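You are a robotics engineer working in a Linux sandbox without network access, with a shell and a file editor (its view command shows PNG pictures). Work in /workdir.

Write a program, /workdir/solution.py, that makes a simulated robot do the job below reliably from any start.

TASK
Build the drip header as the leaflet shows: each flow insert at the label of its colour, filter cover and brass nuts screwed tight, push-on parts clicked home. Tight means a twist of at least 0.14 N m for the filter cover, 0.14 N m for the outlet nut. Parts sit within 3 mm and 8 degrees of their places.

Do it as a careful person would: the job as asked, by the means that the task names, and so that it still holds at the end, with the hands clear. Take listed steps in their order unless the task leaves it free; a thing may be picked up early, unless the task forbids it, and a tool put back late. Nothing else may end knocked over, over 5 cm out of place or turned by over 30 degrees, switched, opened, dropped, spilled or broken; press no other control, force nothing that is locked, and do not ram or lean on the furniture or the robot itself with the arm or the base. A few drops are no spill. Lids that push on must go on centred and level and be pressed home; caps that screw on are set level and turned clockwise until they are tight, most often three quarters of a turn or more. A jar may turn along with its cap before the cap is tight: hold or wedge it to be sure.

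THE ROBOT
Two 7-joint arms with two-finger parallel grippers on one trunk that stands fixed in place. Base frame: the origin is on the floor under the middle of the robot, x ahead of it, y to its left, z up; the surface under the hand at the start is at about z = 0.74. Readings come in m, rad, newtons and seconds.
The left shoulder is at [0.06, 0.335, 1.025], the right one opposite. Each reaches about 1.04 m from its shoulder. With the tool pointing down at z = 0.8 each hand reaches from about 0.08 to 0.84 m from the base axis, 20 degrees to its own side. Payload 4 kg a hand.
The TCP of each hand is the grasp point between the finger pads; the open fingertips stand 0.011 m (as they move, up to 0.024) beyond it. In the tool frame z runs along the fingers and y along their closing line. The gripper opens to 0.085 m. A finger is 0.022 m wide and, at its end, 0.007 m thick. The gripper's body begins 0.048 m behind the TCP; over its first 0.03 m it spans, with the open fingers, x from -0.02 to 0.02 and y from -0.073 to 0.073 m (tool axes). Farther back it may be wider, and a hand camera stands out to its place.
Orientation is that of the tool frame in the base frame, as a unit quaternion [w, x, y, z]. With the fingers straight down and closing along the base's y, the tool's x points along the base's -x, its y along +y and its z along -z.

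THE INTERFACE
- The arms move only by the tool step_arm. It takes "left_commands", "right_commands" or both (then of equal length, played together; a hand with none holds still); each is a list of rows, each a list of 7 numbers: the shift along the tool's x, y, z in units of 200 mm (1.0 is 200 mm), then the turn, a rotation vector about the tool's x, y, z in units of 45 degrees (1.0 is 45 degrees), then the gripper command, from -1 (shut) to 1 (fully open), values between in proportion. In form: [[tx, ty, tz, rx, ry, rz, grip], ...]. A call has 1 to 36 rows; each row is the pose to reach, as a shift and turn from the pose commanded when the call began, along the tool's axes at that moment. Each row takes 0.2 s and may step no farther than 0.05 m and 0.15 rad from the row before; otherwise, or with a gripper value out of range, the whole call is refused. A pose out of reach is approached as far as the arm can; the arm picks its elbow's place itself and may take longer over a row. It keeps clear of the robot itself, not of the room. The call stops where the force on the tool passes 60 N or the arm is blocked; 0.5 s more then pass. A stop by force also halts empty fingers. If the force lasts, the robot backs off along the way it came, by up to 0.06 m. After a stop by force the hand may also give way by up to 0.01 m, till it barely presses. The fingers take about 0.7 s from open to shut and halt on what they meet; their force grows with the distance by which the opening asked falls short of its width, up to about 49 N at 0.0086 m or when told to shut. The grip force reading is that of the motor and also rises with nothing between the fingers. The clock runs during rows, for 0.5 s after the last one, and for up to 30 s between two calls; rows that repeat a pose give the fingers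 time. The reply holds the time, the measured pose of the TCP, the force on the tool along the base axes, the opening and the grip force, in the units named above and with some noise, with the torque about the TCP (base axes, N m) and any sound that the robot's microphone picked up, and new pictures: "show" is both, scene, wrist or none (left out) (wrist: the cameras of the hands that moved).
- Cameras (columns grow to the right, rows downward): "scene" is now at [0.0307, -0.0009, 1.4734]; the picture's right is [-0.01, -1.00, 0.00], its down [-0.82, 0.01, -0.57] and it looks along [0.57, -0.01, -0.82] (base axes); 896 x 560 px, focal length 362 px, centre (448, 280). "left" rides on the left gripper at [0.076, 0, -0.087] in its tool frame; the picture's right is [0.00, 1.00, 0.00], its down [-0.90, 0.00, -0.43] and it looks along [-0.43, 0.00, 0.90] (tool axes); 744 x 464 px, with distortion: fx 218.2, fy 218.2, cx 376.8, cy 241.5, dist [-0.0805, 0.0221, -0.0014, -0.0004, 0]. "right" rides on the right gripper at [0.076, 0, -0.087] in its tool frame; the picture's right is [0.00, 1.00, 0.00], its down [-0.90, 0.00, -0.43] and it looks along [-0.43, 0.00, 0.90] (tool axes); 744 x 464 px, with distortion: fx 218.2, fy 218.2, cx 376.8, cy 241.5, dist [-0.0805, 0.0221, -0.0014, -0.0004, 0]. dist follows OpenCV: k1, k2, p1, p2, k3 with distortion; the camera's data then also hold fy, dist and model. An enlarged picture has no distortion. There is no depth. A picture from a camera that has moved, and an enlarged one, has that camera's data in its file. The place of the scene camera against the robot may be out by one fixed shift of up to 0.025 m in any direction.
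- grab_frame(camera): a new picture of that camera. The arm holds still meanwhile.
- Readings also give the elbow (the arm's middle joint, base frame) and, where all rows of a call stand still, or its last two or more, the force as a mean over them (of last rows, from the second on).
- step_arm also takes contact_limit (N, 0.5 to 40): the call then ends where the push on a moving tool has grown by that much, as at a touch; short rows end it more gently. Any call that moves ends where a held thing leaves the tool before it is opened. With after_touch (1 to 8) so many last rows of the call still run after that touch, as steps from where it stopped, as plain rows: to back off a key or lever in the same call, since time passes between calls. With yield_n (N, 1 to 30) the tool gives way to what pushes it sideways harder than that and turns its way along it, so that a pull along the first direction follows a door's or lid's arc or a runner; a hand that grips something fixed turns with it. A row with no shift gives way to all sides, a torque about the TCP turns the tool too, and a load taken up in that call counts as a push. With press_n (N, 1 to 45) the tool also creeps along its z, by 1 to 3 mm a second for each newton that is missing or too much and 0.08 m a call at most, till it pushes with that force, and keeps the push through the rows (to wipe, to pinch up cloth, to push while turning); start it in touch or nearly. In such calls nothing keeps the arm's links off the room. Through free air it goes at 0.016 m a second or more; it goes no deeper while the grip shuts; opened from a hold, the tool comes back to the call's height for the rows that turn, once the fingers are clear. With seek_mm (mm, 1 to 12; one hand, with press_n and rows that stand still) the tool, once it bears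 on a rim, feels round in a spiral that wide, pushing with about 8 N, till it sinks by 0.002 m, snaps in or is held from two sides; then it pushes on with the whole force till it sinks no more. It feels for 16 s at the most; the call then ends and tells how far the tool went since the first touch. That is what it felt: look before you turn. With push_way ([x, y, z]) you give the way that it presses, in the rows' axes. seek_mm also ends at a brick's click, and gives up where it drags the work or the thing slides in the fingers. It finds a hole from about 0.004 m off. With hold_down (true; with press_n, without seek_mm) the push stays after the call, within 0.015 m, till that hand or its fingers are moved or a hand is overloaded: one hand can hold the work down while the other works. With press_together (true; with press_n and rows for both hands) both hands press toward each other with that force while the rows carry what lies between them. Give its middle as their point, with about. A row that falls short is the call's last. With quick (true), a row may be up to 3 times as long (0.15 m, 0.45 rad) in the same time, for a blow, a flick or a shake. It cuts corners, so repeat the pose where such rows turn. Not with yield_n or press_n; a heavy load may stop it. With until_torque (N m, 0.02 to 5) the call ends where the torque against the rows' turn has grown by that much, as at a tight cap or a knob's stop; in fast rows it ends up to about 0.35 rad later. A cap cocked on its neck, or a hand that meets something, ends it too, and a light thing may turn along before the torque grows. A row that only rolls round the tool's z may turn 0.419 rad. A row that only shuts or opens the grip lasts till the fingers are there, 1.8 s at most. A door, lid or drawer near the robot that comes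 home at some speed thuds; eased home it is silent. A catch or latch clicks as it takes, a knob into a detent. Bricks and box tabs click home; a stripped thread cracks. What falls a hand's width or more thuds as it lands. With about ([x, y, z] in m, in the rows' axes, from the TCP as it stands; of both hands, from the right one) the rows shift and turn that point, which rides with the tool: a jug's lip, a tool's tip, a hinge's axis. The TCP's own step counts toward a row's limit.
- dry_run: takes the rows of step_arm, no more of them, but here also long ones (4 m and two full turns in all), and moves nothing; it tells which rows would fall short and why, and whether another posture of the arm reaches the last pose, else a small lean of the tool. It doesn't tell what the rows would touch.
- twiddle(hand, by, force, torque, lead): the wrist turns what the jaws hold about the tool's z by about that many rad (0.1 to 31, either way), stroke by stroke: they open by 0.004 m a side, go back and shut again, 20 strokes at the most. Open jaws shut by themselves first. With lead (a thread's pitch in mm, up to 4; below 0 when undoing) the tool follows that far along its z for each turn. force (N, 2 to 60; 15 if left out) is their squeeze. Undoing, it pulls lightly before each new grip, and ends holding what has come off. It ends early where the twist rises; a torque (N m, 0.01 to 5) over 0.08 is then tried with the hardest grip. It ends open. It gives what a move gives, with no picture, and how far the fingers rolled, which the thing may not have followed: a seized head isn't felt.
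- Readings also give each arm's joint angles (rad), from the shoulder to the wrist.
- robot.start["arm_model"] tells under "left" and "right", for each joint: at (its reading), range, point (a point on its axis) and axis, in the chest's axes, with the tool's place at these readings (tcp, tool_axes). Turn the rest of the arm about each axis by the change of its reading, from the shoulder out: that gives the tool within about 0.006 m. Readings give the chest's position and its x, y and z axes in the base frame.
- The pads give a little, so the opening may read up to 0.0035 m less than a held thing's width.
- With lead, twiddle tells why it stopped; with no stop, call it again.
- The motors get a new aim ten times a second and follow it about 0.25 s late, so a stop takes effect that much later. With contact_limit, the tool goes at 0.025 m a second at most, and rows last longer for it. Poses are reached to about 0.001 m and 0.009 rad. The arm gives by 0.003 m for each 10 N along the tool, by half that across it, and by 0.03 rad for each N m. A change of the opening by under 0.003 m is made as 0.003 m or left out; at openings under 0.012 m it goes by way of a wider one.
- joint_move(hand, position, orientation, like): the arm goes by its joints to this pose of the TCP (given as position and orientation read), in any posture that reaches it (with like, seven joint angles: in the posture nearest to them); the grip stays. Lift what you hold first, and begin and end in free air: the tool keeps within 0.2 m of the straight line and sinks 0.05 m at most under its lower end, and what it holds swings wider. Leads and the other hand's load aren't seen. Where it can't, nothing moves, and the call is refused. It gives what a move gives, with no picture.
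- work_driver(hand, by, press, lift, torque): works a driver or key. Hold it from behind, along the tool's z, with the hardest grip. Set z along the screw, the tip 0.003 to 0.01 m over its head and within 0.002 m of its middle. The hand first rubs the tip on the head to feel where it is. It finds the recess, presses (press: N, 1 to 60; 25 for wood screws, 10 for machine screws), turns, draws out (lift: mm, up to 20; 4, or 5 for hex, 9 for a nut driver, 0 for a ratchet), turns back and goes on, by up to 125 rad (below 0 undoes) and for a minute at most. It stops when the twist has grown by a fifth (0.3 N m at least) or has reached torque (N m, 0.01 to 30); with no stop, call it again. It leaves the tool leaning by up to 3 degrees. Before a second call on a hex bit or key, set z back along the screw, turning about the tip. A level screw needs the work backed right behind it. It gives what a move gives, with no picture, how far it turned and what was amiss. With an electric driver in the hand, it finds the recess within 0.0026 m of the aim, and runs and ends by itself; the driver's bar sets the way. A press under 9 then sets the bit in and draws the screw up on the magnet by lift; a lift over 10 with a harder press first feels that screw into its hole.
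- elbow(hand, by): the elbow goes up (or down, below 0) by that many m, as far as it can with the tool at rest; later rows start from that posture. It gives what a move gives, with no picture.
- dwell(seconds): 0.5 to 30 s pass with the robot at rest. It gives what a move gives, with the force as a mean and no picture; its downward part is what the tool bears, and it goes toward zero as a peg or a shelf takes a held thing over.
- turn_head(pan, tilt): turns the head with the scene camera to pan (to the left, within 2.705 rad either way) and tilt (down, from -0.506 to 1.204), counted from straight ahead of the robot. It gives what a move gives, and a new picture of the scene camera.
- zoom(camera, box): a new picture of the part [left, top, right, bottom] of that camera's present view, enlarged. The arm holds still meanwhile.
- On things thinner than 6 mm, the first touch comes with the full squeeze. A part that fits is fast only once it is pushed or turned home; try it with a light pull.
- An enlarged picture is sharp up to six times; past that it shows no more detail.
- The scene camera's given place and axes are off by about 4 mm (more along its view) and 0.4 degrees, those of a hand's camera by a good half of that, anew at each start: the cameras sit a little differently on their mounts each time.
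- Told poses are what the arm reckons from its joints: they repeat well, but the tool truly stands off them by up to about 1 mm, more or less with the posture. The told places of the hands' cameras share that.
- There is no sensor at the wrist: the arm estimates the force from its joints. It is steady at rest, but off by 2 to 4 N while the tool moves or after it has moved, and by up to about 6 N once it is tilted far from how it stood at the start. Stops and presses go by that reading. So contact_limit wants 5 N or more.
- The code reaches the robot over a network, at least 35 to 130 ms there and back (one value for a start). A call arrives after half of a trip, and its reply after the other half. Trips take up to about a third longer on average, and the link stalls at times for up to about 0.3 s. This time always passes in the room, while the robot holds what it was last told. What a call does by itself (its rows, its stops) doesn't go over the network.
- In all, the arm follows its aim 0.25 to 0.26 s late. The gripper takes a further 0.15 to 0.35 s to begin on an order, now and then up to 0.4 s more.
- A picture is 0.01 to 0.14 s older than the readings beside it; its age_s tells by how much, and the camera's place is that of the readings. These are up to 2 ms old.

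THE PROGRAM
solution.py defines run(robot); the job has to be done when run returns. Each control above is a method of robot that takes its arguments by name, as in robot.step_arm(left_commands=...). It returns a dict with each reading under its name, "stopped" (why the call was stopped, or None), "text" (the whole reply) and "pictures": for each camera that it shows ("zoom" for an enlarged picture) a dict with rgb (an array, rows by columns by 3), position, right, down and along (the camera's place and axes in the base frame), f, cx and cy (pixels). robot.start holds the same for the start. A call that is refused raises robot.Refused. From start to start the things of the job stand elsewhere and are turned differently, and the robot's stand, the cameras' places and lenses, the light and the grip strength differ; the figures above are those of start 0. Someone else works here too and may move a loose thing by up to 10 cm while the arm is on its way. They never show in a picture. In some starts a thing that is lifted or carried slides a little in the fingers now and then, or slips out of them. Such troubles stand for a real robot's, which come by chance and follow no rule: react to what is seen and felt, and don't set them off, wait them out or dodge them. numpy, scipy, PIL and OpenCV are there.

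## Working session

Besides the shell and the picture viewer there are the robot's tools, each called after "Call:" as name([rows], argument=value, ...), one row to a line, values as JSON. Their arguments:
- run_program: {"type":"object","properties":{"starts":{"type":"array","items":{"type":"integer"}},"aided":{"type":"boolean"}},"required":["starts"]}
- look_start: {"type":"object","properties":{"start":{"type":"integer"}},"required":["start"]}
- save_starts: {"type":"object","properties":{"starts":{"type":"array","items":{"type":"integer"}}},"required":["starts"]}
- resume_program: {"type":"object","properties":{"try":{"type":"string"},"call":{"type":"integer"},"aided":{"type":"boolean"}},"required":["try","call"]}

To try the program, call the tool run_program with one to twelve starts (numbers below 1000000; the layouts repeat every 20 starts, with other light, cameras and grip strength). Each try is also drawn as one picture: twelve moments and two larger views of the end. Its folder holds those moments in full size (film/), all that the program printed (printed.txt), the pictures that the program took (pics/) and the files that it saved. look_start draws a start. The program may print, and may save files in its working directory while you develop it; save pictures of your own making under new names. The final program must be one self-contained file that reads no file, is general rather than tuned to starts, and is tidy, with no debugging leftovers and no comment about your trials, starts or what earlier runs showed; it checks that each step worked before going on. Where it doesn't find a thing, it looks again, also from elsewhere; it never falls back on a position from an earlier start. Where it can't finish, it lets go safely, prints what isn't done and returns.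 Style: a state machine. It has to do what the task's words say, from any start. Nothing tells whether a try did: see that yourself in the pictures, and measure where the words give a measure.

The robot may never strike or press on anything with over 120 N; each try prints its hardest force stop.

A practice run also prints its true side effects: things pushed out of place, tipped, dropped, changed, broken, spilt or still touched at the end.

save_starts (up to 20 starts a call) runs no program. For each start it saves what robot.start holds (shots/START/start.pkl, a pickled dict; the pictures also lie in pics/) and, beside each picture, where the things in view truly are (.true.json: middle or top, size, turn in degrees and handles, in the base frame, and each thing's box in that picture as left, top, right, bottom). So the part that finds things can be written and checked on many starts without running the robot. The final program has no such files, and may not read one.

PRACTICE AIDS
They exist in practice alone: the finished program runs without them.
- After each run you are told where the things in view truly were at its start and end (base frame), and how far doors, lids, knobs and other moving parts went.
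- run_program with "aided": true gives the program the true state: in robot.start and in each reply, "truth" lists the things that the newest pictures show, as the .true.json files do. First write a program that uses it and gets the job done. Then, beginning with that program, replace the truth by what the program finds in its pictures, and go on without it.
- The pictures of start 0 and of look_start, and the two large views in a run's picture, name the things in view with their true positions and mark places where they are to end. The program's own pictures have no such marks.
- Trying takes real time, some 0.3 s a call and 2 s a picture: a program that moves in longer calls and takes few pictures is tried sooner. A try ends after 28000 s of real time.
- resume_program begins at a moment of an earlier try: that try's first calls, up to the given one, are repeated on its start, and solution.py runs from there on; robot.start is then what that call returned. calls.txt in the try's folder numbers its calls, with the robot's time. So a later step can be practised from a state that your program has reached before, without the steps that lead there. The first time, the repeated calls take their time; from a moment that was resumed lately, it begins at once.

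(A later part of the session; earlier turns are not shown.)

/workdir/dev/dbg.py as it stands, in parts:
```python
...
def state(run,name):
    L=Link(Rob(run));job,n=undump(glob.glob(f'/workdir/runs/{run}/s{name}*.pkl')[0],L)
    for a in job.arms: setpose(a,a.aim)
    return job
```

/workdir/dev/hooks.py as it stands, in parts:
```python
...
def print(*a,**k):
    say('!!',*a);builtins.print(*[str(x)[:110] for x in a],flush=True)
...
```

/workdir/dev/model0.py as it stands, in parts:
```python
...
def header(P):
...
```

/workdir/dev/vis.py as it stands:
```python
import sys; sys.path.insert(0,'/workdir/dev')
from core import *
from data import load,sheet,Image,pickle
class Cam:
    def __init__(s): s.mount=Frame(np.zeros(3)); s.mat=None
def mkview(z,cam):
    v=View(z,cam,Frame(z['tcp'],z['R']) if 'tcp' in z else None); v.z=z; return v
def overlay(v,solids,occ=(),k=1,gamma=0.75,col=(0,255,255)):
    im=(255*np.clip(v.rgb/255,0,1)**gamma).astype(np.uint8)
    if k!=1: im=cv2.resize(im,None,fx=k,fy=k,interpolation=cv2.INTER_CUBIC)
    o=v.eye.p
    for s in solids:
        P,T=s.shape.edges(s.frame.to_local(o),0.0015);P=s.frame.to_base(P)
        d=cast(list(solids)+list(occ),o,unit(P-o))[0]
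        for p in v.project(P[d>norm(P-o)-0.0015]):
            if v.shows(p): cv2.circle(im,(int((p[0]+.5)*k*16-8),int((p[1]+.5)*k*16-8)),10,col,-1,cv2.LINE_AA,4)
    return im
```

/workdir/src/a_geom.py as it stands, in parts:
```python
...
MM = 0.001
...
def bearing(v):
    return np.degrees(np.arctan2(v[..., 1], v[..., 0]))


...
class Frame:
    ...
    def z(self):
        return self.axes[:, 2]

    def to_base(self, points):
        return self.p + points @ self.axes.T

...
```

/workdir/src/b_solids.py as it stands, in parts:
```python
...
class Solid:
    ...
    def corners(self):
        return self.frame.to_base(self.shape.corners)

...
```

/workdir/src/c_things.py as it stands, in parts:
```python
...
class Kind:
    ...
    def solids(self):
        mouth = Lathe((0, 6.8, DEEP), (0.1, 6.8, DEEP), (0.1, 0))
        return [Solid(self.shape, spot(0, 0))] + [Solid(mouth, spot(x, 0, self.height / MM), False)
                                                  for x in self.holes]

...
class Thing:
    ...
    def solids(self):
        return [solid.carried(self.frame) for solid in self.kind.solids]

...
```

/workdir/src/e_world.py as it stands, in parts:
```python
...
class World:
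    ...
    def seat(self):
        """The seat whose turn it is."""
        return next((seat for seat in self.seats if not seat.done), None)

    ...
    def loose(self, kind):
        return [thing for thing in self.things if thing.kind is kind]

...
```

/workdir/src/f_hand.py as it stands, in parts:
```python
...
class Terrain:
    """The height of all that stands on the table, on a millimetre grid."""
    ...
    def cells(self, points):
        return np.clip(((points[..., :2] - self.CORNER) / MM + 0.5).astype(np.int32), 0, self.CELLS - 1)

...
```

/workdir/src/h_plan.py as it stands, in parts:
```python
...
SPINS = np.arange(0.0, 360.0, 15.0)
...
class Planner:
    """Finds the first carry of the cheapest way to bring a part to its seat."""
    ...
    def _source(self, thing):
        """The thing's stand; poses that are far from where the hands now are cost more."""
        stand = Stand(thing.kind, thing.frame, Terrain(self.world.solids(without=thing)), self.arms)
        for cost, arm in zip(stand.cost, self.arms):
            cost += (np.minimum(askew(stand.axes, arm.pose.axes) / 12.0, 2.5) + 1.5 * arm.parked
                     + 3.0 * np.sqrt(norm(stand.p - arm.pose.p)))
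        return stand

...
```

```bash
cd /workdir && cat src/e_world.py; cat dev/dbg.py
```

```text
# ---------------------------------------------------------------- finding things

class Evidence:
    """What a picture shows that the known solids and the bare mat do not explain."""

    def __init__(self, view, known, mat=None):
        self.view, self.shades = view, shade(view.rgb)
        self.depth, self.expected = view.draw(known)
        hand_depth = view.draw(view.hand)[0]
        self.open = cv2.dilate(np.isfinite(hand_depth).astype(np.uint8), np.ones((3, 3))) == 0
        if mat is not None:
            self.open &= view.inside(mat)
        self.base = np.zeros(self.depth.shape, np.float32)
        self._expect(np.s_[:, :])

    def _expect(self, window):
        expected = np.maximum(self.expected[window], MAT)
        for colour in np.unique(expected):
            here = expected == colour
            self.base[window][here] = np.maximum(likeness(self.shades[window][here], colour), ANY_COLOUR)

    def add(self, solids):
        """Counts the solids among the known ones."""
        window = self.view.window(solids[0].corners)
        if self.depth[window].size:
            depth, colour = self.view.cut(window).draw(solids)
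            front = depth < self.depth[window]
            self.depth[window][front], self.expected[window][front] = depth[front], colour[front]
            self._expect(window)

    def gain(self, colour, window):
        """For each pixel, from -1 to 1: how much better this colour explains it."""
        own, base = np.maximum(likeness(self.shades[window], colour), ANY_COLOUR), self.base[window]
        gain = np.tanh((own - base) / 3.0) - 0.4 * np.exp(ANY_COLOUR - np.maximum(own, base))
        return (gain * self.open[window]).astype(np.float32)

    def support(self, solids):
        """The area (m2) that speaks for the solids, and that area as a share of what shows of them."""
        window = self.view.window(solids[0].corners)
        if not self.depth[window].size:
            return 0.0, 0.0
        depth, colours = self.view.cut(window).draw(solids)
        seen = (depth < self.depth[window] + 2.0 * MM) & self.open[window]
        total = sum(self.gain(colour, window)[seen & (colours == colour)].sum()
                    for colour in np.unique(colours[seen & (colours >= 0)]))
        area = total / self.view.scale(solids[0].ball[0]) ** 2
        return area, total / max(np.sum(seen & (colours >= 0)), 0.6 * np.sum(colours >= 0), 1)

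    def hides(self, solid):
        """Whether known solids or the hand hide most of this solid."""
        window = self.view.window(solid.corners)
        if not self.depth[window].size:
            return True
        depth, colours = self.view.outline(solid, window)
        return np.sum((depth < self.depth[window]) & self.open[window]) < 0.5 * np.sum(colours >= 0)

    def strange(self, point, radius):
        """The unexplained area (m2) round a point on the mat."""
        window = self.view.window(point + radius * circle(8))
        if not self.depth[window].size:
            return 0.0
        odd = (self.base[window] < -1.0) & self.open[window] & (self.expected[window] < 0)
        odd = cv2.morphologyEx(odd.astype(np.uint8), cv2.MORPH_OPEN, np.ones((7, 7)))
        return odd.sum() / self.view.scale(point) ** 2

    def patches(self, colour, least):
        """The unexplained patches of a colour with this area (m2) or more: (area, pixels)."""
        odd = self.open & (self.base < 0.5)
        mask = np.zeros(odd.shape, np.uint8)
        mask[odd] = likeness(self.shades[odd], colour) > np.maximum(self.base[odd] + 2.0, -1.5)
        mask = cv2.morphologyEx(mask, cv2.MORPH_CLOSE, np.ones((2, 2)))
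        mask = cv2.morphologyEx(mask, cv2.MORPH_OPEN, np.ones((4, 4)))
        _, labels, stats, middles = cv2.connectedComponentsWithStats(mask)
        areas = stats[:, 4] / self.view.scale(self.view.on_level(middles, TABLE_Z + 0.02)) ** 2
        found = []
        for k in np.flatnonzero(areas[1:] >= least) + 1:
            left, top, width, height = stats[k, :4]
            rows, columns = np.nonzero(labels[top:top + height, left:left + width] == k)
            found.append((areas[k], np.column_stack([columns + left, rows + top]).astype(float)))
        return sorted(found, key=lambda patch: -patch[0])

    def slide(self, bodies, reach):
        """For each body (a list of solids): the best shift in the picture, with its score."""
        corners = np.vstack([solid.corners for body in bodies for solid in body])
        reach = int(reach * self.view.scale(corners.mean(axis=0))) + 1
        window = self.view.window(corners)
        rows, columns = window
        if not self.depth[window].size:
            return [(-np.inf, np.zeros(2))] * len(bodies)
        wide = self.view.window(corners, reach)
        margins = ((reach - rows.start + wide[0].start, reach + rows.stop - wide[0].stop),
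                   (reach - columns.start + wide[1].start, reach + columns.stop - wide[1].stop))
        gains, results, patch = {}, [], self.view.cut(window)
        for body in bodies:
            colours, scores = patch.draw(body)[1], np.zeros((2 * reach + 1,) * 2, np.float32)
            for colour in np.unique(colours[colours >= 0]):
                if colour not in gains:
                    gains[colour] = np.pad(self.gain(colour, wide), margins)
                scores += cv2.matchTemplate(gains[colour], (colours == colour).astype(np.float32),
                                            cv2.TM_CCORR)
            _, best, _, place = cv2.minMaxLoc(scores)
            results.append((best, np.array(place) - float(reach)))
        return results


def solids_of(things):
    return [solid for thing in things for solid in thing.solids]


def thing_freedom(thing):
    """The ways in which a resting thing may be off its guessed place."""
    shifts = [(4 * MM, 0, 0), (0, 4 * MM, 0)]
    if not thing.kind.leans:
        return freedom(shifts, [0.1 * UP])
    if thing.lean < 1.0 or thing.lean > 179.0:
        return freedom([*shifts, 0.3 * MM * UP])
    return freedom([*shifts, 0.7 * MM * UP], [0.15 * UP, 0.04 * unit(np.cross(UP, thing.frame.z))])


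def trace_thing(thing, views, others, span=3.0 * MM, twists=None):
    """Fits the thing to the edges in the views; gives the share of its edges that was found."""
    twists = thing_freedom(thing) if twists is None else twists
    near = [solid for solid in others if norm(solid.ball[0] - thing.middle) < solid.ball[1] + 0.15]
    thing.frame, found = fit(thing.kind.solids, thing.frame, twists, views, near,
                             span, spacing=(1.2 if thing.kind.leans else 2.5) * MM,
                             rough=thing.kind.rough)
    return found


def tell_ends(thing, view, others):
    """Turns the thing end for end if its dark mark says so; tells whether an end showed clearly."""
    kind, toward = thing.kind, unit(view.eye.p - thing.middle)
    marked_top, inner, outer = kind.mark
    top_shows = toward @ thing.frame.z > 0.0
    rings = thing.frame.to_base(MM * np.array([inner, outer])[:, None, None] * circle(24)
                                + kind.height * top_shows * UP)
    runs = rings.reshape(-1, 3) - view.eye.p
    hidden = cast([*others, *view.hand], view.eye.p, unit(runs))[0] < norm(runs) - 2.0 * MM
    if abs(toward @ thing.frame.z) < 0.3 or hidden.mean() > 0.3:
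        return False
    middle, rim = np.median(view.sample(view.project(rings)).max(axis=-1), axis=1)
    if (middle < 0.76 * rim) != (top_shows == marked_top):
        thing.turn_over()
    return not 0.68 * rim < middle < 0.84 * rim


def keep_ends(thing, earlier):
    """A thing that has not moved has its ends where they were known to be."""
    for other in earlier:
        if (other.sure and not thing.sure and other.kind is thing.kind
                and norm(other.middle - thing.middle) < 4.0 * MM and abs(other.frame.z @ thing.frame.z) > 0.95):
            thing.sure = True
            if other.frame.z @ thing.frame.z < 0.0:
                thing.turn_over()


class World:
    """What is known of the header, the leaflet and the loose things."""

    def __init__(self):
        self.header, self.labels = None, ()
        self.seats, self.things = [], []
        self.leaflet, self.mat = [], None

    # ------------------------------------------------------------ what stands where

    @property
    def seat(self):
        """The seat whose turn it is."""
        return next((seat for seat in self.seats if not seat.done), None)

    def place(self, seat):
        return self.header @ seat.foot

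    def body(self):
        """The header with the parts that are on it, in its own frame."""
        return header_solids(self.labels) + [Solid(seat.kind.shape, seat.foot, False)
                                             for seat in self.seats if seat.done]

    def fixed(self):
        return [solid.carried(self.header) for solid in self.body()] + self.leaflet

    def solids(self, without=None):
        return self.fixed() + solids_of(thing for thing in self.things if thing is not without)

    def loose(self, kind):
        return [thing for thing in self.things if thing.kind is kind]

    def seated(self, thing, seat):
        """Whether the thing stands in or on the seat, if not yet fast."""
        offset = thing.frame.p - self.place(seat).p
        return (thing.kind is seat.kind and thing.lean < 10.0
                and norm(offset[:2]) < 3.0 * MM and abs(offset[2]) < 0.01)

    def entry(self, seat):
        """How far above its seat a part is clear of the socket and of what stands in it."""
        return max([SOCKET_DEPTH, *(other.kind.height for other in self.seats
                                    if other.done and norm(other.foot.p - seat.foot.p) < MM)])

    def wanted(self):
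        """How many things of each kind lie loose."""
        return Counter([*RACKS, *(seat.kind for seat in self.seats if not seat.done)])

    def hidden(self, thing, eye, hand=()):
        """The share of a part that other solids hide from an eye."""
        runs = thing.frame.to_base(thing.kind.shape.skin[::3]) - eye
        free = cast([*self.solids(without=thing), *hand], eye, unit(runs))[0]
        return np.mean(free < thing.solid.cast(eye, unit(runs))[0].clip(max=norm(runs)) - MM)

    def on_mat(self, point, margin=0.0):
        return within(self.mat, point) > margin

    def floor(self, point, things):
        """The height of the mat, board or rack under this point."""
        probe = np.array([[*point[:2], TABLE_Z + 0.006]])
        for solid in [Solid(BOARD, self.header), *(thing.solid for thing in things if thing.kind in RACKS)]:
            if solid.shape.gap(solid.frame.to_local(probe))[0] < 0.0:
                return TABLE_Z + solid.shape.high[2]
        return TABLE_Z

    # ------------------------------------------------------------ the header and its surroundings

    def find_header(self, view, guess=None):
        """Finds the header in a view, near the guess or else at the largest patch of wood."""
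        start = guess.p if guess else view.on_level(view.size / 2.0, TABLE_Z)
        evidence, body = Evidence(view.coarse(start, 3.0 * MM), []), header_solids(self.labels)
        if guess:
            frames = [guess]
        else:
            middles = [evidence.view.on_level(pixels.mean(axis=0), TABLE_Z)
                       for _, pixels in evidence.patches(WOOD, 0.01)[:3]]
            frames = [Frame.level(middle, yaw) @ spot(-30, -60) for middle in middles
                      for yaw in range(-40, 41, 8)]
        if not frames:
            raise Trouble("the header was not seen")
        results = [evidence.slide([[solid.carried(frame) for solid in body]], 0.05 if guess else 0.16)[0]
                   for frame in frames]
        best = int(np.argmax([score for score, _ in results]))
        pixel = evidence.view.project(frames[best].p) + results[best][1]
        frame = Frame(evidence.view.on_level(pixel, TABLE_Z), frames[best].axes)
        twists = freedom(np.diag([0.01, 0.01, 0.02]), [0.1 * UP])
        for span in (12.0 * MM, 4.0 * MM):
            frame, found = fit(body, frame, twists, [view], span=span, spacing=3.0 * MM)
        if found < 0.4:
            raise Trouble("the header was not recognised")
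        return frame

    def read_labels(self, view):
        """Notes which colour lies before which outlet."""
        face = MM * np.stack(np.meshgrid(np.linspace(-39, -23, 9), np.linspace(-23, 23, 24),
                                         [BOARD_TOP]), axis=-1).reshape(1, -1, 3)
        shares_of = []
        for y in OUTLETS_Y:
            shades = shade(view.sample(view.project((self.header @ spot(0, y)).to_base(face))))
            shares_of.append({colour: np.mean(likeness(shades, colour) > -1.5)
                              for colour in LABEL_COLOURS.values()})
        labels = max(itertools.permutations(LABEL_COLOURS.values()),
                     key=lambda order: sum(share[colour] for share, colour in zip(shares_of, order)))
        if sorted(share[colour] for share, colour in zip(shares_of, labels))[1] < 0.15:
            raise Trouble("the labels could not be read")
        self.labels, self.seats = labels, leaflet_steps(labels)

    def find_surroundings(self, view):
        """Finds the mat's outline and puts a leaning wall where the leaflet stands."""
        self.leaflet = []
        evidence = Evidence(view.coarse(self.header.p, 2.5 * MM), self.fixed())
        green = cv2.morphologyEx(((evidence.expected < 0) & (evidence.base > 1.0)).astype(np.uint8),
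                                 cv2.MORPH_OPEN, np.ones((7, 7)))
        _, labels, stats, _ = cv2.connectedComponentsWithStats(green)
        pixels = np.argwhere(labels == 1 + np.argmax(stats[1:, 4]))[:, ::-1].astype(float)
        points = self.header.to_local(evidence.view.on_level(pixels, TABLE_Z))

        def border(axis, sign):
            strips = np.round(points[:, 1 - axis] / 0.03)
            ends = [np.max(sign * points[strips == strip, axis]) for strip in np.unique(strips)]
            return sign * (np.percentile(ends, 60) - 0.015)

        self.mat = self.header.to_base(np.array([[border(0, x), border(1, y), 0.0]
                                                 for x, y in ((-1, -1), (1, -1), (1, 1), (-1, 1))]))
        sheets = [evidence.view.on_level(pixels, TABLE_Z) for _, pixels in evidence.patches(WHITE, 0.003)]
        sheets = [points for points in sheets if self.header.to_local(points)[:, 0].min() > 0.1
                  and self.on_mat(points[np.argmin(points[:, 0])])]
        if sheets:
            points = np.vstack(sheets)

            def along_edge(yaw):
                ahead = points @ heading(yaw)
                return np.sum(ahead < ahead.min() + 0.012)

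            frame = Frame.level(np.zeros(3), max(range(-40, 41, 2), key=along_edge))
            local = frame.to_local(points) / MM
            front = local[local[:, 0] < local[:, 0].min() + 80.0]
            wall = Block((0, front[:, 1].min() - 10, 0), (60, front[:, 1].max() + 10, 320), WHITE)
            foot = frame @ spot(front[:, 0].min() - 6.0, 0, TABLE_Z / MM)
            self.leaflet = [Solid(wall, foot.turned(math.radians(20.0) * foot.axes[:, 1], foot.p), False)]

    # ------------------------------------------------------------ the loose things

    def _guesses(self, evidence, kind, pixels, things):
        """The likeliest ways, unlike each other, for a thing of this kind to explain a patch."""
        view, middle = evidence.view, pixels.mean(axis=0)
        ways = [(yaw, 0) for yaw in range(0, 180, 6)] if kind in RACKS else [
            (yaw, lean) for lean in kind.leans for yaw in (range(0, 360, 20) if lean % 180 else [0])]
        heights = [resting(kind, UP, *way, TABLE_Z).to_base(kind.middle)[2] for way in ways]
        frames = [resting(kind, view.on_level(middle, height), *way, TABLE_Z)
                  for way, height in zip(ways, heights)]
        results = evidence.slide([[Solid(kind.shape, frame)] for frame in frames],
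                                 0.03 if kind in RACKS else kind.height / 2.0 + 0.006)
        scores = np.array([score for score, _ in results])
        chosen, guesses = [], []
        for k in np.argsort(-scores):
            if scores[k] > 0.7 * scores.max() and all(angle(frames[k].z, frames[j].z) > 40 for j in chosen):
                chosen.append(k)
        for k in chosen[:4]:
            centre = frames[k].to_base(kind.middle)
            pixel = view.project(centre) + results[k][1]
            floors = {TABLE_Z, self.floor(view.on_level(pixel, centre[2] + 0.016), things)}
            for floor in [TABLE_Z] if kind in RACKS else floors:
                point = view.on_level(pixel, centre[2] + floor - TABLE_Z)
                guesses.append(Thing(kind, resting(kind, point, *ways[k], floor)))
        for rack in things if kind.leans and kind.shape.drums[0][2] < 7.0 * MM else ():
            for x in rack.kind.holes:
                peg = Thing(kind, Frame((rack.frame @ spot(x, 0)).raised(rack.kind.height - HOLE_DEPTH).p))
                if norm(view.project(peg.middle) - middle) < 0.02 * view.scale(peg.middle):
                    guesses.append(peg)
        if self.seat and self.seat.kind is kind:
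            for rise in (0.0, THREAD_PITCH * THREAD_TURNS)[:1 + (kind.joint == SCREW)]:
                placed = Thing(kind, self.place(self.seat).raised(rise))
                if norm(view.project(placed.middle) - middle) < kind.height * view.scale(placed.middle):
                    guesses.append(placed)
        return guesses

    def _plausibility(self, thing, things):
        """How readily a thing comes to rest like this."""
        bearers = [Solid(BOARD, self.header), *(other.solid for other in things if other.kind in RACKS)]
        if thing.kind in RACKS or (self.seat and self.seated(thing, self.seat)):
            return 1.0
        lowest = underside(thing.kind, thing.frame)
        pegged = thing.lean < 1.0 and TABLE_Z + 0.004 < lowest < TABLE_Z + 0.01
        odds = 1.0 if abs(thing.lean - thing.kind.leans[0]) < 25.0 else 0.86
        if not pegged and clearance(thing.frame.to_base(thing.kind.shape.skin), bearers) < -3.0 * MM:
            odds *= 0.7
        return odds * (0.9 if lowest > TABLE_Z + 0.01 else 1.0)

    def _best_of(self, guesses, view, evidence, things):
        """Fits rival guesses of one kind to the view; gives the best with its score."""
        others, rated = self.fixed() + solids_of(things), []
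        for guess in guesses:
            found = trace_thing(guess, [view], others)
            area, share = evidence.support(guess.solids)
            if share > 0.3:
                rated.append((area * (0.4 + found) * self._plausibility(guess, things), guess))
        if not rated:
            return 0.0, None
        score, best = max(rated, key=lambda entry: entry[0])
        best.sure = all(rival < 0.9 * score or angle(other.frame.z, best.frame.z) < 30.0
                        or (best.kind.even and angle(other.frame.z, best.frame.z) > 150.0)
                        for rival, other in rated)
        if best.kind.mark and not tell_ends(best, view, others):
            best.sure = False
        return score, best

    def _cases(self, view, evidence, kinds, things, earlier):
        """For each patch and kind of its colour: the best thing that explains it, with its score."""
        cases = []
        for colour in sorted({kind.colour for kind in kinds}):
            for area, pixels in evidence.patches(colour, 40.0 * MM * MM):
                rivals = []
                for kind in kinds:
                    face = 0.004 if kind in RACKS else kind.width * min(kind.width, kind.height)
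                    if kind.colour == colour and 0.2 * face < area < 12.0 * face:
                        guesses = self._guesses(evidence, kind, pixels, things) + [
                            replace(thing) for thing in earlier if thing.kind is kind and
                            norm(pixels - evidence.view.project(thing.middle)).min() < 30.0]
                        rivals += [(evidence.support(guess.solids)[0], guess) for guess in guesses]
                most = max([area for area, _ in rivals], default=0.0)
                for kind in kinds:
                    guesses = [guess for area, guess in rivals if guess.kind is kind and area > 0.5 * abs(most)]
                    cases.append(self._best_of(guesses, view, evidence, things))
        for thing in earlier:
            score, same = self._best_of([replace(thing)] * (thing.kind in kinds), view, evidence, things)
            if same:
                same.sure = same.sure and bool(thing.sure or thing.kind.mark)
                cases.append((0.97 * score, same))
        return sorted([case for case in cases if case[1]], key=lambda case: -case[0])

    def _well_shown(self, thing, view):
        """Whether a part is near the camera, in the picture and not much hidden."""
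        return (thing.kind not in RACKS and norm(thing.middle - view.eye.p) < 0.26
                and view.shows(view.project(thing.frame.to_base(thing.kind.shape.skin)), 4.0).mean() > 0.9
                and self.hidden(thing, view.eye.p, view.hand) < 0.65)

    def update(self, view, afresh=False):
        """Brings the things that the view shows up to date; gives the evidence that is left."""
        earlier = [thing for thing in self.things if afresh or self._well_shown(thing, view)]
        things = [thing for thing in self.things if thing not in earlier]
        evidence = Evidence(view.coarse(view.on_level(view.size / 2.0, TABLE_Z), 1.0 * MM),
                            self.fixed() + solids_of(things), self.mat)

        def missing():
            return self.wanted() - Counter(thing.kind for thing in things)

        for racks in (True, False, False):
            kinds, count = [kind for kind in missing() if (kind in RACKS) == racks], len(things)
            for _, thing in self._cases(view, evidence, kinds, things, earlier):
                if missing()[thing.kind] and evidence.support(thing.solids)[1] > 0.3:
                    thing.seen_in = view
                    keep_ends(thing, earlier)
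                    things.append(thing)
                    evidence.add(thing.solids)
            if not racks and len(things) == count:
                break
        for thing in earlier:
            if missing()[thing.kind] and evidence.hides(thing.solid) and not any(
                    norm(other.middle - thing.middle) < 0.012 for other in things):
                things.append(thing)
        self.things = things
        return evidence
import sys,glob; sys.path.insert(0,'/workdir/dev')
from vis import *
OPT={}
exec(open('/workdir/dev/hooks.py').read());print=builtins.print
def get(run,n):
    f=glob.glob(f'/workdir/runs/{run}/d{n:03d}_*.pkl')[0];return undump(f)
def show(ims,name='o.png',w=None,cols=None):
    w=w or 620;cols=cols or (1 if len(ims)==1 else 2 if len(ims)<=4 else 3)
    ims=[cv2.resize(i,(w,int(i.shape[0]*w/i.shape[1])),interpolation=cv2.INTER_AREA) for i in ims];h=max(i.shape[0] for i in ims)
    o=np.zeros((h*((len(ims)-1)//cols+1),w*cols,3),np.uint8)
    for k,i in enumerate(ims): o[k//cols*h:k//cols*h+i.shape[0],k%cols*w:k%cols*w+w]=i
    cv2.imwrite('/workdir/dev/'+name,o[:,:,::-1])
def pic(run,n,redo=True):
    d=get(run,n);W,T,v=d[:3]
    if isinstance(d[3],bool):
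        if redo: W.update(v,d[3])
        im=overlay(v,[t.solid for t in W.things],W.fixed())
        if d[3]: im=im[130:900,100:1700].copy()
    else: im=overlay(v,[(d[4] if isinstance(d[4],Thing) else d[3]).solid],W.fixed()+v.hand)
    cv2.putText(im,f'{run} #{n}',(5,20),0,.6,(255,255,255),2);return im
if __name__=='__main__':
    run=None;ims=[]
    for a in sys.argv[1:]:
        if '_' in a: run=a if a.endswith('/') else a;continue
        ims.append(pic(run,int(a)))
    show(ims,w=1500 if len(ims)==1 and ims[0].shape[1]>1000 else 744 if len(ims)<=2 else 560)
def crop(v,point,half,size=360,solids=None,others=()):
    im=overlay(v,solids,others) if solids else np.clip(v.rgb,0,255).astype(np.uint8)
    k=im.shape[1]/v.rgb.shape[1];c=(v.project(point)+.5)*k-.5;r=half*v.scale(point)*k
    M=np.array([[size/2/r,0,size/2-c[0]*size/2/r],[0,size/2/r,size/2-c[1]*size/2/r]])
    return cv2.warpAffine(im,M,(size,size),flags=cv2.INTER_CUBIC)
class Rob:
    def __init__(s,run): s.start=pickle.load(open(f'/workdir/runs/{run}/start.pkl','rb'))
def setpose(a,P):
    x,y,z,w=Rotation.from_matrix(P.axes).as_quat();a.link.last={**a.link.last,a.name+'_position':P.p+a.offset,a.name+'_orientation':[w,x,y,z]};a.aim=P
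def state(run,name):
    L=Link(Rob(run));job,n=undump(glob.glob(f'/workdir/runs/{run}/s{name}*.pkl')[0],L)
    for a in job.arms: setpose(a,a.aim)
    return job
```

```bash
cd /workdir && sed -n '225,256p' runs/017_start8/log.txt | cut -c1-220; echo ======; sed -n '144,185p' runs/017_start9/log.txt | cut -c1-220; echo =====; sed -n '176,196p' runs/017_start10/log.txt | cut -c1-220
```

```text
[919 1698s]   update #74 4 -> 4
[919 1698s] GRASP brass nut right lean 0  looks 1 (0.449,-0.210,0.786) q237 t0 r0 s0.95 -> (0.674,-0.046,0.830) q290 t0 r0 s0.75 seat 225.0
[936 1720s]   held #75 [-0.07  0.32  0.  ] -0.3deg f0.83 w28.9 free dz -0.8 f0.84 
[936 1720s]   seat [-0.14  0.01  0.06] 0.56
[941 1724s]   held #76 [-0.08  0.01  0.  ] 0.2deg f0.84 w28.9 free dz -0.5 f0.83 
[941 1724s]   seat [-0.04 -0.06  0.07] 0.58
[946 1729s]   touch True 6.7
[947 1734s]   stroke 0.0 150.14 None [-0.4, -0.29, 0.03] [-3.5, 2.4, 2.2] 5.7
[948 1736s]   stroke 0.0 225.08 None [-0.06, -0.26, 0.17] [-3.7, 0.7, 3.1] 5.3
[953 1752s]   stroke 225.08 150.14 None [-0.14, -0.06, 0.24] [-5.9, 0.7, 4.1] 4.4
[954 1754s]   stroke 225.08 225.08 None [-0.42, -0.14, -0.1] [-1.7, 3.5, 3.3] 3.9
[960 1770s]   stroke 450.16 149.78 None [-0.23, -0.13, 0.04] [-5.3, -1.1, 3.4] 3.8
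[961 1773s]   stroke 450.16 224.92 None [0.01, -0.08, -0.25] [-2.6, -0.6, 2.0] 3.3
[966 1788s]   stroke 675.07 149.78 None [-0.2, -0.15, 0.07] [-5.3, -1.3, 0.4] 1.9
[967 1791s]   stroke 675.07 225.0 None [-0.18, 0.07, 0.08] [-3.7, 0.2, 3.3] 1.4
[972 1806s]   stroke 900.07 149.67 None [0.08, 0.27, 0.16] [-4.0, -0.9, 1.7] 1.3
[973 1808s]   stroke 900.07 191.13 stopped in row 8 (ri [0.02, -0.1, -0.01] [-1.5, -0.4, 0.4] 0.9
[978 1818s]   stroke 1091.19 9.34 stopped in row 3 (ri [-0.26, -0.11, -0.05] [-2.3, 1.1, 0.3] 0.0
[983 1826s]   seat [-0.09 -0.05  0.05] 0.61
[983 1826s]   inspect #77 dz -0.1 f0.96
[986 1839s]   update #78 3 -> 3
[986 1839s] !! PLAN: there is no way to take the brass nut
[986 1839s] RECOVER
[988 1851s] SURVEY
[992 1851s]   update #79 3 -> 3
[995 1864s]   update #80 3 -> 3
[995 1864s] !! PLAN: there is no way to take the brass nut
[995 1864s] RECOVER
[997 1876s] SURVEY
[1001 1876s]   update #81 3 -> 3
[1004 1890s]   update #82 3 -> 3
[1004 1890s] !! PLAN: there is no way to take the brass nut
======
[564 1032s]   seat [ 0.04 -0.09 -0.13] 0.7
[564 1032s]   inspect #47 dz -0.3 f0.60
[566 1035s]   update #48 8 -> 8
[566 1035s] GRASP green flow insert right lean 0  looks 1 (0.549,0.048,0.790) q232 t0 r0 s0.72 -> (0.624,-0.095,0.828) q187 t0 r0 s0.47 seat 
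[578 1053s] !! BRING: the part slipped out of the right hand
[578 1053s] RECOVER
[582 1063s] SURVEY
[586 1063s]   update #49 7 -> 8 new ['green flow insert[498. -21. 746.]l90']
[588 1076s]   update #50 8 -> 8
[588 1076s] GRASP green flow insert left lean 88  looks 1 (0.502,-0.005,0.770) q236 t-33 r-0 s0.71 -> (0.624,-0.073,0.816) q53 t55 r0 s0.94 seat 
[603 1100s]   held #51 [-0.56 -0.45  0.01] -2.0deg f0.92 w12.8 free dz 1.5 f0.93 
[603 1100s]   seat [-0.22 -0.05  0.01] 0.68
[608 1106s]   touch True 0.69
[612 1115s]   seat [-0.19 -0.17 -0.1 ] 0.73
[612 1115s]   inspect #52 dz 0.3 f0.80
[617 1134s]   update #53 7 -> 7
[617 1134s] GRASP orange flow insert right lean 0  looks 1 (0.547,0.136,0.790) q211 t0 r0 s0.82 -> (0.624,-0.155,0.828) q192 t0 r0 s0.47 seat 
[632 1155s]   held #54 [-0.05 -0.26  0.  ] -0.4deg f0.74 w12.4 free dz -2.1 f0.80 
[632 1155s]   seat [-0.11  0.03  0.14] 0.72
[637 1161s]   touch True -0.27
[641 1167s]   seat [-0.15  0.24 -0.22] 0.72
[641 1167s]   inspect #55 dz -0.6 f0.83
[643 1175s]   update #56 6 -> 6
[643 1175s] GRASP brass nut right lean 91  looks 1 (0.521,-0.224,0.768) q151 t-41 r-0 s0.68 -> (0.460,0.155,0.778) q307 t50 r0 s0.89 mat 
[654 1191s] !! GRASP: the part slipped out of the right hand
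[654 1191s] RECOVER
[655 1192s] !! RECOVER: the part slipped out of the right hand
[663 1212s] SURVEY
[667 1212s]   update #57 5 -> 6 new ['brass nut[ 513. -216.  754.]l90']
[670 1226s]   update #58 6 -> 6
[670 1226s] GRASP brass nut right lean 91  looks 1 (0.735,-0.410,0.768) q64 t46 r0 s0.81 -> (0.460,-0.045,0.782) q144 t-45 r0 s0.59 mat 
[683 1248s]   held #59 [-0.65 -1.01  0.04] -3.1deg f0.49 w28.7 free dz -1.1 f0.80 
[688 1254s]   down 1.85
[692 1262s]   update #60 6 -> 6
[692 1262s] GRASP brass nut right lean 0  looks 1 (0.449,-0.034,0.786) q67 t0 r0 s0.78 -> (0.624,0.025,0.830) q297 t0 r0 s0.81 seat 225.0
[707 1288s]   held #61 [0.12 0.63 0.  ] 0.8deg f0.80 w28.7 free dz 0.3 f0.81 
[707 1288s]   seat [ 0.2  -0.07 -0.18] 0.73
[712 1292s]   held #62 [-0.51  0.11  0.  ] 0.1deg f0.82 w28.7 free dz 0.0 f0.81 
[712 1292s]   seat [ 0.1   0.15 -0.14] 0.75
[716 1298s]   touch True 5.82
[717 1302s]   stroke 0.0 149.87 None [-0.17, 0.25, 0.29] [-1.0, -1.7, 4.6] 4.91
[718 1305s]   stroke 0.0 225.03 None [0.3, -0.01, 0.25] [-1.4, -2.1, 4.8] 4.42
=====
[671 1172s] GRASP brass nut left lean 90  looks 1 (0.427,0.180,0.769) q157 t-35 r-0 s0.91 -> (0.461,-0.199,0.777) q57 t55 r0 s0.86 mat 
[685 1194s]   held #56 [-1.16  0.39  0.  ] 0.6deg f0.79 w28.8 free dz -0.0 f0.76 
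[690 1200s]   down -0.51
[694 1208s]   update #57 5 -> 5
[694 1208s] GRASP brass nut left lean 0  looks 1 (0.450,-0.210,0.786) q54 t0 r0 s0.99 -> (0.624,0.015,0.830) q300 t0 r0 s0.83 seat 240.0
[703 1220s] !! GRASP: the part slipped out of the left hand
[703 1220s] RECOVER
[710 1228s]   down 24.62
[714 1240s] SURVEY
[718 1240s]   update #58 5 -> 5
[720 1249s]   update #59 5 -> 5
[720 1249s] GRASP brass nut right lean 0  looks 1 (0.449,-0.209,0.786) q237 t0 r0 s0.95 -> (0.624,0.015,0.830) q298 t0 r0 s0.82 seat 225.0
[734 1269s]   held #60 [-1.38 -1.28  0.  ] 0.4deg f0.80 w28.0 free dz -0.2 f0.81 
[734 1269s]   seat [-0.33 -0.02 -0.14] 0.69
[739 1273s]   held #61 [-0.42  0.07  0.  ] 0.1deg f0.85 w28.0 free dz -0.5 f0.88 
[739 1273s]   seat [-0.26  0.08 -0.14] 0.71
[744 1279s]   touch True 6.04
[745 1284s]   stroke 0.0 149.76 None [0.25, -0.2, 0.14] [2.4, 1.4, 0.4] 5.14
[746 1287s]   stroke 0.0 225.08 None [-0.18, -0.1, 0.13] [2.0, 2.8, -1.0] 4.74
[751 1302s]   stroke 225.08 149.87 None [0.18, 0.11, 0.05] [1.5, 1.9, 1.4] 3.94
[752 1304s]   stroke 225.08 225.17 None [0.26, -0.13, 0.13] [0.6, 0.9, 2.0] 3.64
```

```bash
cd /workdir && sed -n '1,135p' runs/017_start11/log.txt | cut -c1-200
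```

```text
[0 0s] SET_UP
[36 78s] SURVEY
[41 85s]   update #1 0 -> 20
[43 100s]   update #2 20 -> 20
[43 100s] GRASP filter screen left lean 0  looks 1 (0.466,0.015,0.812) q150 t-10 r0 s0.77 -> (0.720,0.116,0.864) q69 t-10 r0 s0.75 seat 
[59 121s]   held #3 [ 0.95 -0.55  0.  ] -0.6deg f0.76 w21.3 free dz -0.8 f0.77 
[59 121s]   seat [-0.47  0.24  0.05] 0.72
[64 127s]   touch True 0.09
[68 132s]   seat [-0.54  0.29  0.03] 0.69
[68 132s]   inspect #4 dz 0.3 f0.96
[70 138s]   update #5 19 -> 19
[70 138s] GRASP pressure cartridge left lean 0  looks 1 (0.471,-0.221,0.785) q91 t10 r0 s0.90 -> (0.719,0.057,0.834) q239 t10 r0 s0.55 seat 
[87 163s]   held #6 [0.49 0.7  0.  ] -0.5deg f0.73 w17.7 free dz -0.2 f0.74 
[87 163s]   seat [-0.    0.21 -0.15] 0.63
[90 167s]   touch True -0.08
[94 174s]   seat [-0.31  0.35 -0.09] 0.65
[94 174s]   inspect #7 dz -0.7 f0.78
[97 183s]   update #8 18 -> 18
[97 183s] GRASP cartridge cap left lean 91  looks 1 (0.739,0.330,0.773) q151 t-1 r-0 s0.49 -> (0.431,0.156,0.774) q71 t0 r-0 s0.97 mat 
[110 204s]   held #9 [ 0.52 -0.86  0.  ] 1.0deg f0.45 w36.0 free dz -2.1 f0.97 
[113 207s]   down 0.55
[117 214s]   update #10 18 -> 18
[117 214s] GRASP cartridge cap left lean 91  looks 1 (0.429,0.154,0.770) q158 t-41 r-0 s1.00 -> (0.713,0.049,0.829) q292 t50 r0 s0.80 seat 
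[135 239s]   held #11 [-1.06  0.22  0.  ] -0.3deg f0.91 w36.0 free dz 0.7 f0.94 
[135 239s]   seat [-0.24  0.38 -0.02] 0.73
[140 243s]   held #12 [0.14 0.38 0.  ] 0.1deg f0.95 w36.0 free dz 0.8 f0.98 
[140 243s]   seat [-0.27  0.22 -0.02] 0.67
[145 249s]   touch True -0.29
[154 262s]   top [ 1.18 -0.33  0.37] 10.0
[155 264s]   press 25.0 [ 2.38 -0.63 -0.53] []
[156 266s]   heard snap
[156 266s]   press 36.0 [ 1.18 -0.23 -1.23] ['snap']
[160 275s]   seat [-0.19  0.26 -0.05] 0.56
[160 275s]   inspect #13 dz -0.2 f0.90
[163 285s]   update #14 17 -> 17
[163 285s] GRASP filter cover left lean 90  looks 1 (0.427,0.366,0.775) q174 t-20 r0 s0.55 -> (0.453,0.178,0.778) q219 t-20 r0 s0.64 mat 
[176 305s]   held #15 [-1.21  0.67  0.02] -2.0deg f0.70 w48.9 free dz 1.7 f0.75 
[181 311s]   down 0.91
[186 325s]   update #16 17 -> 17
[186 325s] GRASP filter cover left lean 90  looks 1 (0.415,0.141,0.776) q151 t-35 r-0 s0.98 -> (0.459,-0.226,0.810) q63 t55 r0 s0.81 mat 
[199 347s]   held #17 [-1.09 -0.54  0.  ] 0.1deg f0.76 w48.9 free dz -0.1 f0.77 
[202 351s]   down -0.85
[206 357s]   update #18 17 -> 17
[206 357s] GRASP filter cover left lean 0  looks 1 (0.454,-0.230,0.813) q85 t20 r0 s0.85 -> (0.718,0.114,0.865) q259 t20 r0 s0.53 seat 135.0
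[224 385s]   held #19 [-0.68  0.51  0.  ] 0.6deg f0.71 w48.9 free dz -0.1 f0.71 
[224 385s]   seat [-0.68  0.85 -0.22] 0.9
[229 389s]   held #20 [-0.58  0.26  0.  ] 0.1deg f0.57 w48.9 free dz -1.1 f0.64 
[229 389s]   seat [-0.38  0.6  -0.14] 0.76
[232 393s]   touch True 5.59
[233 397s]   stroke 0.0 134.67 None [0.46, -0.06, 0.18] [0.6, -3.9, 3.6] 4.53
[238 410s]   stroke 134.67 135.18 None [0.34, -0.13, 0.15] [-3.9, -3.6, 4.4] 4.69
[242 422s]   stroke 269.85 135.19 None [0.22, -0.21, 0.23] [-3.2, -3.9, 3.2] 3.6
[246 434s]   stroke 405.04 135.09 None [0.24, -0.5, 0.06] [-4.8, -2.5, 3.5] 3.26
[250 447s]   stroke 540.13 135.34 None [0.49, -0.19, 0.13] [-3.8, -3.5, 4.0] 1.97
[254 459s]   stroke 675.47 135.31 None [0.37, -0.3, 0.22] [-4.0, -4.6, 2.9] 1.69
[258 471s]   stroke 810.78 135.14 None [0.05, -0.37, 0.19] [-4.2, -0.9, 4.1] 0.91
[262 484s]   stroke 945.92 134.5 None [0.09, -0.42, 0.58] [-5.5, -2.6, 4.1] 0.28
[266 492s]   stroke 1080.42 0.63 stopped in row 2 (le [0.12, -0.32, 0.1] [-0.2, 0.0, 0.3] 0.3
[270 498s]   stroke 1081.05 18.5 stopped in row 4 (le [0.06, 0.01, 0.14] [-0.5, 0.1, 0.9] -0.0
[275 504s]   seat [-0.15  0.1   0.05] 0.6
[275 504s]   inspect #21 dz -0.8 f0.42
[277 511s]   update #22 16 -> 16
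[277 511s] GRASP air vent left lean 85  looks 1 (0.361,0.182,0.771) q166 t-35 r-0 s0.74 -> (0.718,-0.169,0.839) q88 t50 r0 s0.82 seat 
[294 535s]   held #23 [-0.97 -0.68  0.  ] -0.6deg f0.77 w25.5 free dz 0.8 f0.78 
[294 535s]   seat [ 0.42  0.1  -0.01] 0.84
[299 541s]   touch True 0.8
[308 564s]   top [-0.55 -0.26  1.05] 0.0
[309 566s]   heard snap
[309 566s]   press 25.0 [-0.05  0.24 -0.35] ['snap']
[313 573s]   seat [ 0.03  0.17 -0.17] 0.8
[313 573s]   inspect #24 dz -0.2 f0.97
[317 585s]   update #25 15 -> 15
[317 585s] GRASP pressure gauge left lean 0  looks 1 (0.502,0.369,0.785) q59 t20 r0 s0.84 -> (0.719,-0.060,0.834) q141 t20 r0 s0.52 seat 
[334 608s]   held #26 [0.24 0.2  0.01] -2.0deg f0.41 w41.1 free dz -3.0 f0.48 
[334 608s]   seat [ 0.04  0.17 -0.24] 0.79
[339 614s]   touch True 3.23
[348 625s]   top [ 0.75 -0.24 -0.07] 20.0
[349 627s]   press 25.0 [ 1.85 -1.34 -1.17] []
[350 629s]   heard snap
[350 629s]   press 36.0 [ 1.35 -1.14 -1.47] ['snap']
[354 640s]   seat [0.09 0.16 0.03] 0.7
[354 640s]   inspect #27 dz -0.3 f0.46
[357 649s]   update #28 14 -> 14
[357 649s] GRASP handwheel left lean 0  looks 1 (0.555,-0.031,0.769) q231 t0 r0 s0.69 -> (0.677,0.024,0.817) q237 t0 r0 s0.62 seat 
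[374 670s]   held #29 [0.95 0.3  0.  ] -0.2deg f0.90 w27.3 free dz -2.3 f0.97 
[374 670s]   seat [-0.27  0.1  -0.23] 0.78
[379 676s]   touch True 0.95
[388 688s]   top [-0.35  0.77  0.21] 0.0
[389 690s]   press 25.0 [ 0.45  0.27 -0.09] []
[390 692s]   heard snap
[390 692s]   press 36.0 [ 0.05  0.57 -1.09] ['snap']
[394 699s]   seat [-0.11  0.2  -0.07] 0.67
[394 699s]   inspect #30 dz 0.4 f1.00
[397 712s]   update #31 13 -> 13
[397 712s] GRASP handwheel right lean 0  looks 1 (0.652,-0.353,0.769) q257 t0 r0 s0.58 -> (0.677,-0.036,0.817) q94 t0 r0 s0.57 seat 
[414 737s]   held #32 [ 0.76 -0.79  0.  ] -0.7deg f0.99 w26.7 free dz -0.7 f1.00 
[414 737s]   seat [-0.37  0.23 -0.17] 0.74
[419 743s]   touch True 0.99
[428 754s]   top [0.15 0.15 1.25] 0.0
[429 756s]   press 25.0 [0.35 0.25 0.75] []
[430 758s]   heard snap
[430 758s]   press 36.0 [-0.05 -0.25 -0.15] ['snap']
[434 764s]   seat [-0.34  0.25 -0.22] 0.67
[434 764s]   inspect #33 dz 0.5 f1.00
[436 770s]   update #34 12 -> 12
[438 774s]   update #35 12 -> 12
[438 774s] GRASP handwheel right lean 0  looks 2 (0.462,-0.322,0.771) q118 t0 r0 s1.00 -> (0.677,-0.096,0.819) q189 t0 r0 s0.48 seat 
[455 797s]   held #36 [-1.48  0.07  0.  ] -1.3deg f0.85 w27.3 free dz -3.3 f0.93 
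[455 797s]   seat [-0.28 -0.08 -0.3 ] 0.7
[460 803s]   touch True 2.33
[469 814s]   top [0.67 0.15 1.15] 0.0
[470 816s]   heard snap
[470 816s]   press 25.0 [ 0.37  0.25 -0.25] ['snap']
[474 825s]   seat [-0.12  0.01 -0.23] 0.6
[474 825s]   inspect #37 dz 0.3 f1.00
[476 830s]   update #38 11 -> 11
[476 830s] GRASP handwheel right lean 0  looks 1 (0.368,-0.072,0.770) q216 t-10 r0 s0.84 -> (0.675,-0.152,0.818) q260 t-10 r0 s0.50 seat 
[493 851s]   held #39 [-0.45  1.09  0.  ] 1.4deg f0.94 w26.4 free dz -2.1 f0.99 
[493 851s]   seat [ 0.14  0.03 -0.05] 0.69
[498 857s]   touch True 2.24
[506 868s]   top [0.59 0.05 1.25] 0.0
[507 870s]   heard snap
[507 870s]   press 25.0 [ 0.49  0.65 -0.35] ['snap']
[511 876s]   seat [0.09 0.19 0.13] 0.65
[511 876s]   inspect #40 dz 0.1 f1.00
[513 881s]   update #41 10 -> 10
[513 881s] GRASP blue flow insert right lean 0  looks 1 (0.528,0.077,0.790) q244 t0 r0 s0.77 -> (0.625,0.024,0.828) q178 t0 r0 s0.62 seat 
[530 903s]   held #42 [ 2.5   0.12 -4.42] 2.0deg f0.76 w12.3 free dz -4.4 f0.76 SLID
[530 903s]   seat [-0.38  0.03 -0.33] 0.75
[535 908s]   touch True 9.19
[536 913s]   seek -3.94  [-0.0021, -0.0014, -0.0136]
[541 924s]   seat [-0.71  0.04 -0.2 ] 0.73
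[541 924s]   inspect #43 dz -0.4 f0.94
[543 928s]   update #44 9 -> 9
[543 928s] GRASP yellow flow insert right lean 0  looks 1 (0.399,0.082,0.784) q249 t0 r0 s0.93 -> (0.625,-0.036,0.828) q182 t0 r0 s0.55 seat 
```

```bash
cd /workdir && sed -n '700,712p' runs/017_start10/calls.txt | cut -c1-420; echo; sed -n '652,660p' runs/017_start9/calls.txt | cut -c1-420; ls runs/017_start8 | head -5;  ls runs/017_start8 | grep -E '^s09|^s10' | head; cd dev; export OMP_NUM_THREADS=1 OPENBLAS_NUM_THREADS=1; python3 dbg.py 017_start8 78 80
```

```text
700 1216.7 s step_arm
701 1217.7 s step_arm
702 1218.9 s step_arm
703 1220.4 s step_arm
704 1221.2 s step_arm
705 1223.0 s step_arm
706 1224.0 s step_arm
707 1225.0 s step_arm
708 1225.9 s step_arm
709 1226.9 s step_arm
710 1228.4 s step_arm
711 1229.7 s step_arm
712 1231.1 s step_arm

652 1188.2 s step_arm
653 1189.6 s step_arm
654 1190.9 s step_arm
655 1191.8 s step_arm
656 1193.1 s step_arm
657 1194.1 s step_arm
658 1195.3 s step_arm
659 1200.8 s joint_move
660 1202.0 s step_arm
calls.txt
d001_upd.pkl
d002_upd.pkl
d003_held.pkl
d004_insp.pkl
s0914_plan.pkl
s0919_grasp.pkl
s0919_plan.pkl
s0931_insert.pkl
s0946_screw.pkl
s0983_plan.pkl
s0986_plan.pkl
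s0986_recover.pkl
s0992_plan.pkl
s0995_plan.pkl
```

View /workdir/dev/o.png

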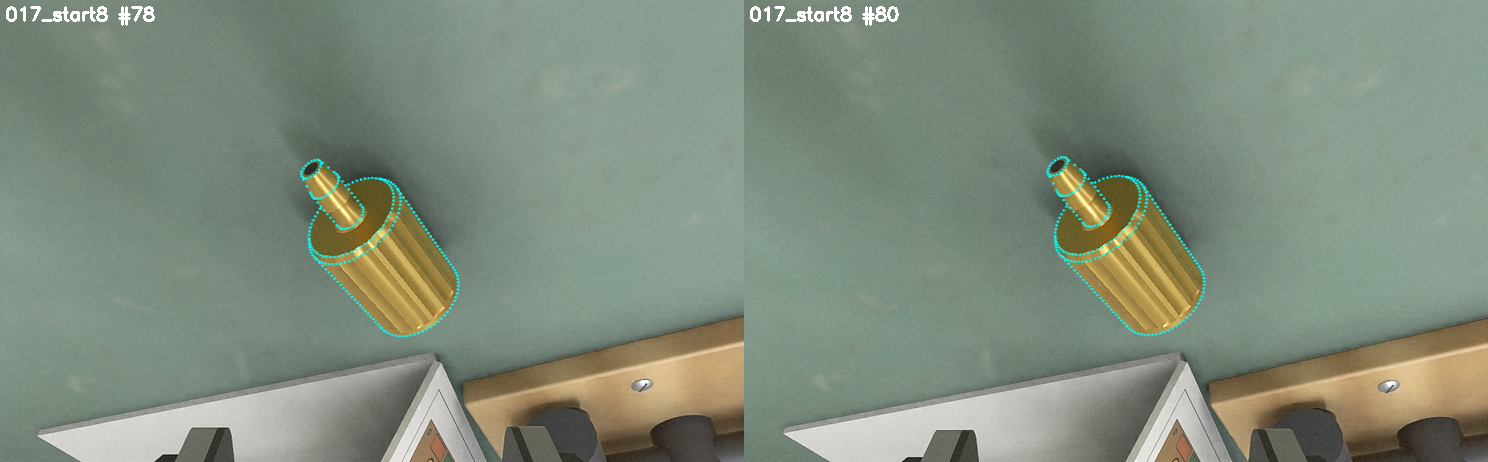

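```bash
cd /workdir/dev && export OMP_NUM_THREADS=1 OPENBLAS_NUM_THREADS=1; cat > t1.py <<'E'
from dbg import *
job=state('017_start8','0986_plan');W=job.world;seat=W.seat
t=W.loose(seat.kind)[0];print(t.middle,t.lean,bearing(t.frame.z),t.sure,W.header.p)
print([ (s.corners.min(0),s.corners.max(0)) for s in W.leaflet])
P=Planner(W,job.arms);src=P._source(t)
for a in range(2):
  ok=np.isfinite(src.cost[a]);print(a,ok.sum())
  for h in np.flatnonzero(ok.any(1))[:60]:
    H=src.holds[h];print('  slant %.0f'%np.degrees(np.arctan2(H.z[0],-H.z[2])),(H.p/MM).round(),SPINS[ok[h]],src.cost[a][h].min().round(1))
T=Terrain(W.solids(without=t))
W.leaflet=[];src=Planner(W,job.arms)._source(t);print('no leaflet',np.isfinite(src.cost).sum(axis=(1,2)))
m=T.maps[0];im=np.clip((m-.74)/.1*255,0,255).astype(np.uint8)[::-1,::-1];im=cv2.cvtColor(im,cv2.COLOR_GRAY2BGR)
for p in t.frame.to_base(t.kind.shape.skin):
    c=T.cells(p);im[1049-c[0],1399-c[1]]=(0,255,255)
cv2.imwrite('o.png',im[0:700,300:1200])
E
python3 t1.py; python3 dbg.py 017_start8 79 && cp o.png o2.png; python3 t1.py >/dev/null
```

```text
[ 0.8  -0.27  0.75] 90.2327949289414 -84.58821534568645 True [ 0.67 -0.02  0.74]
[(array([ 0.79, -0.23,  0.72]), array([1.01, 0.25, 1.04]))]
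0 0
1 0
no leaflet [0 0]
```

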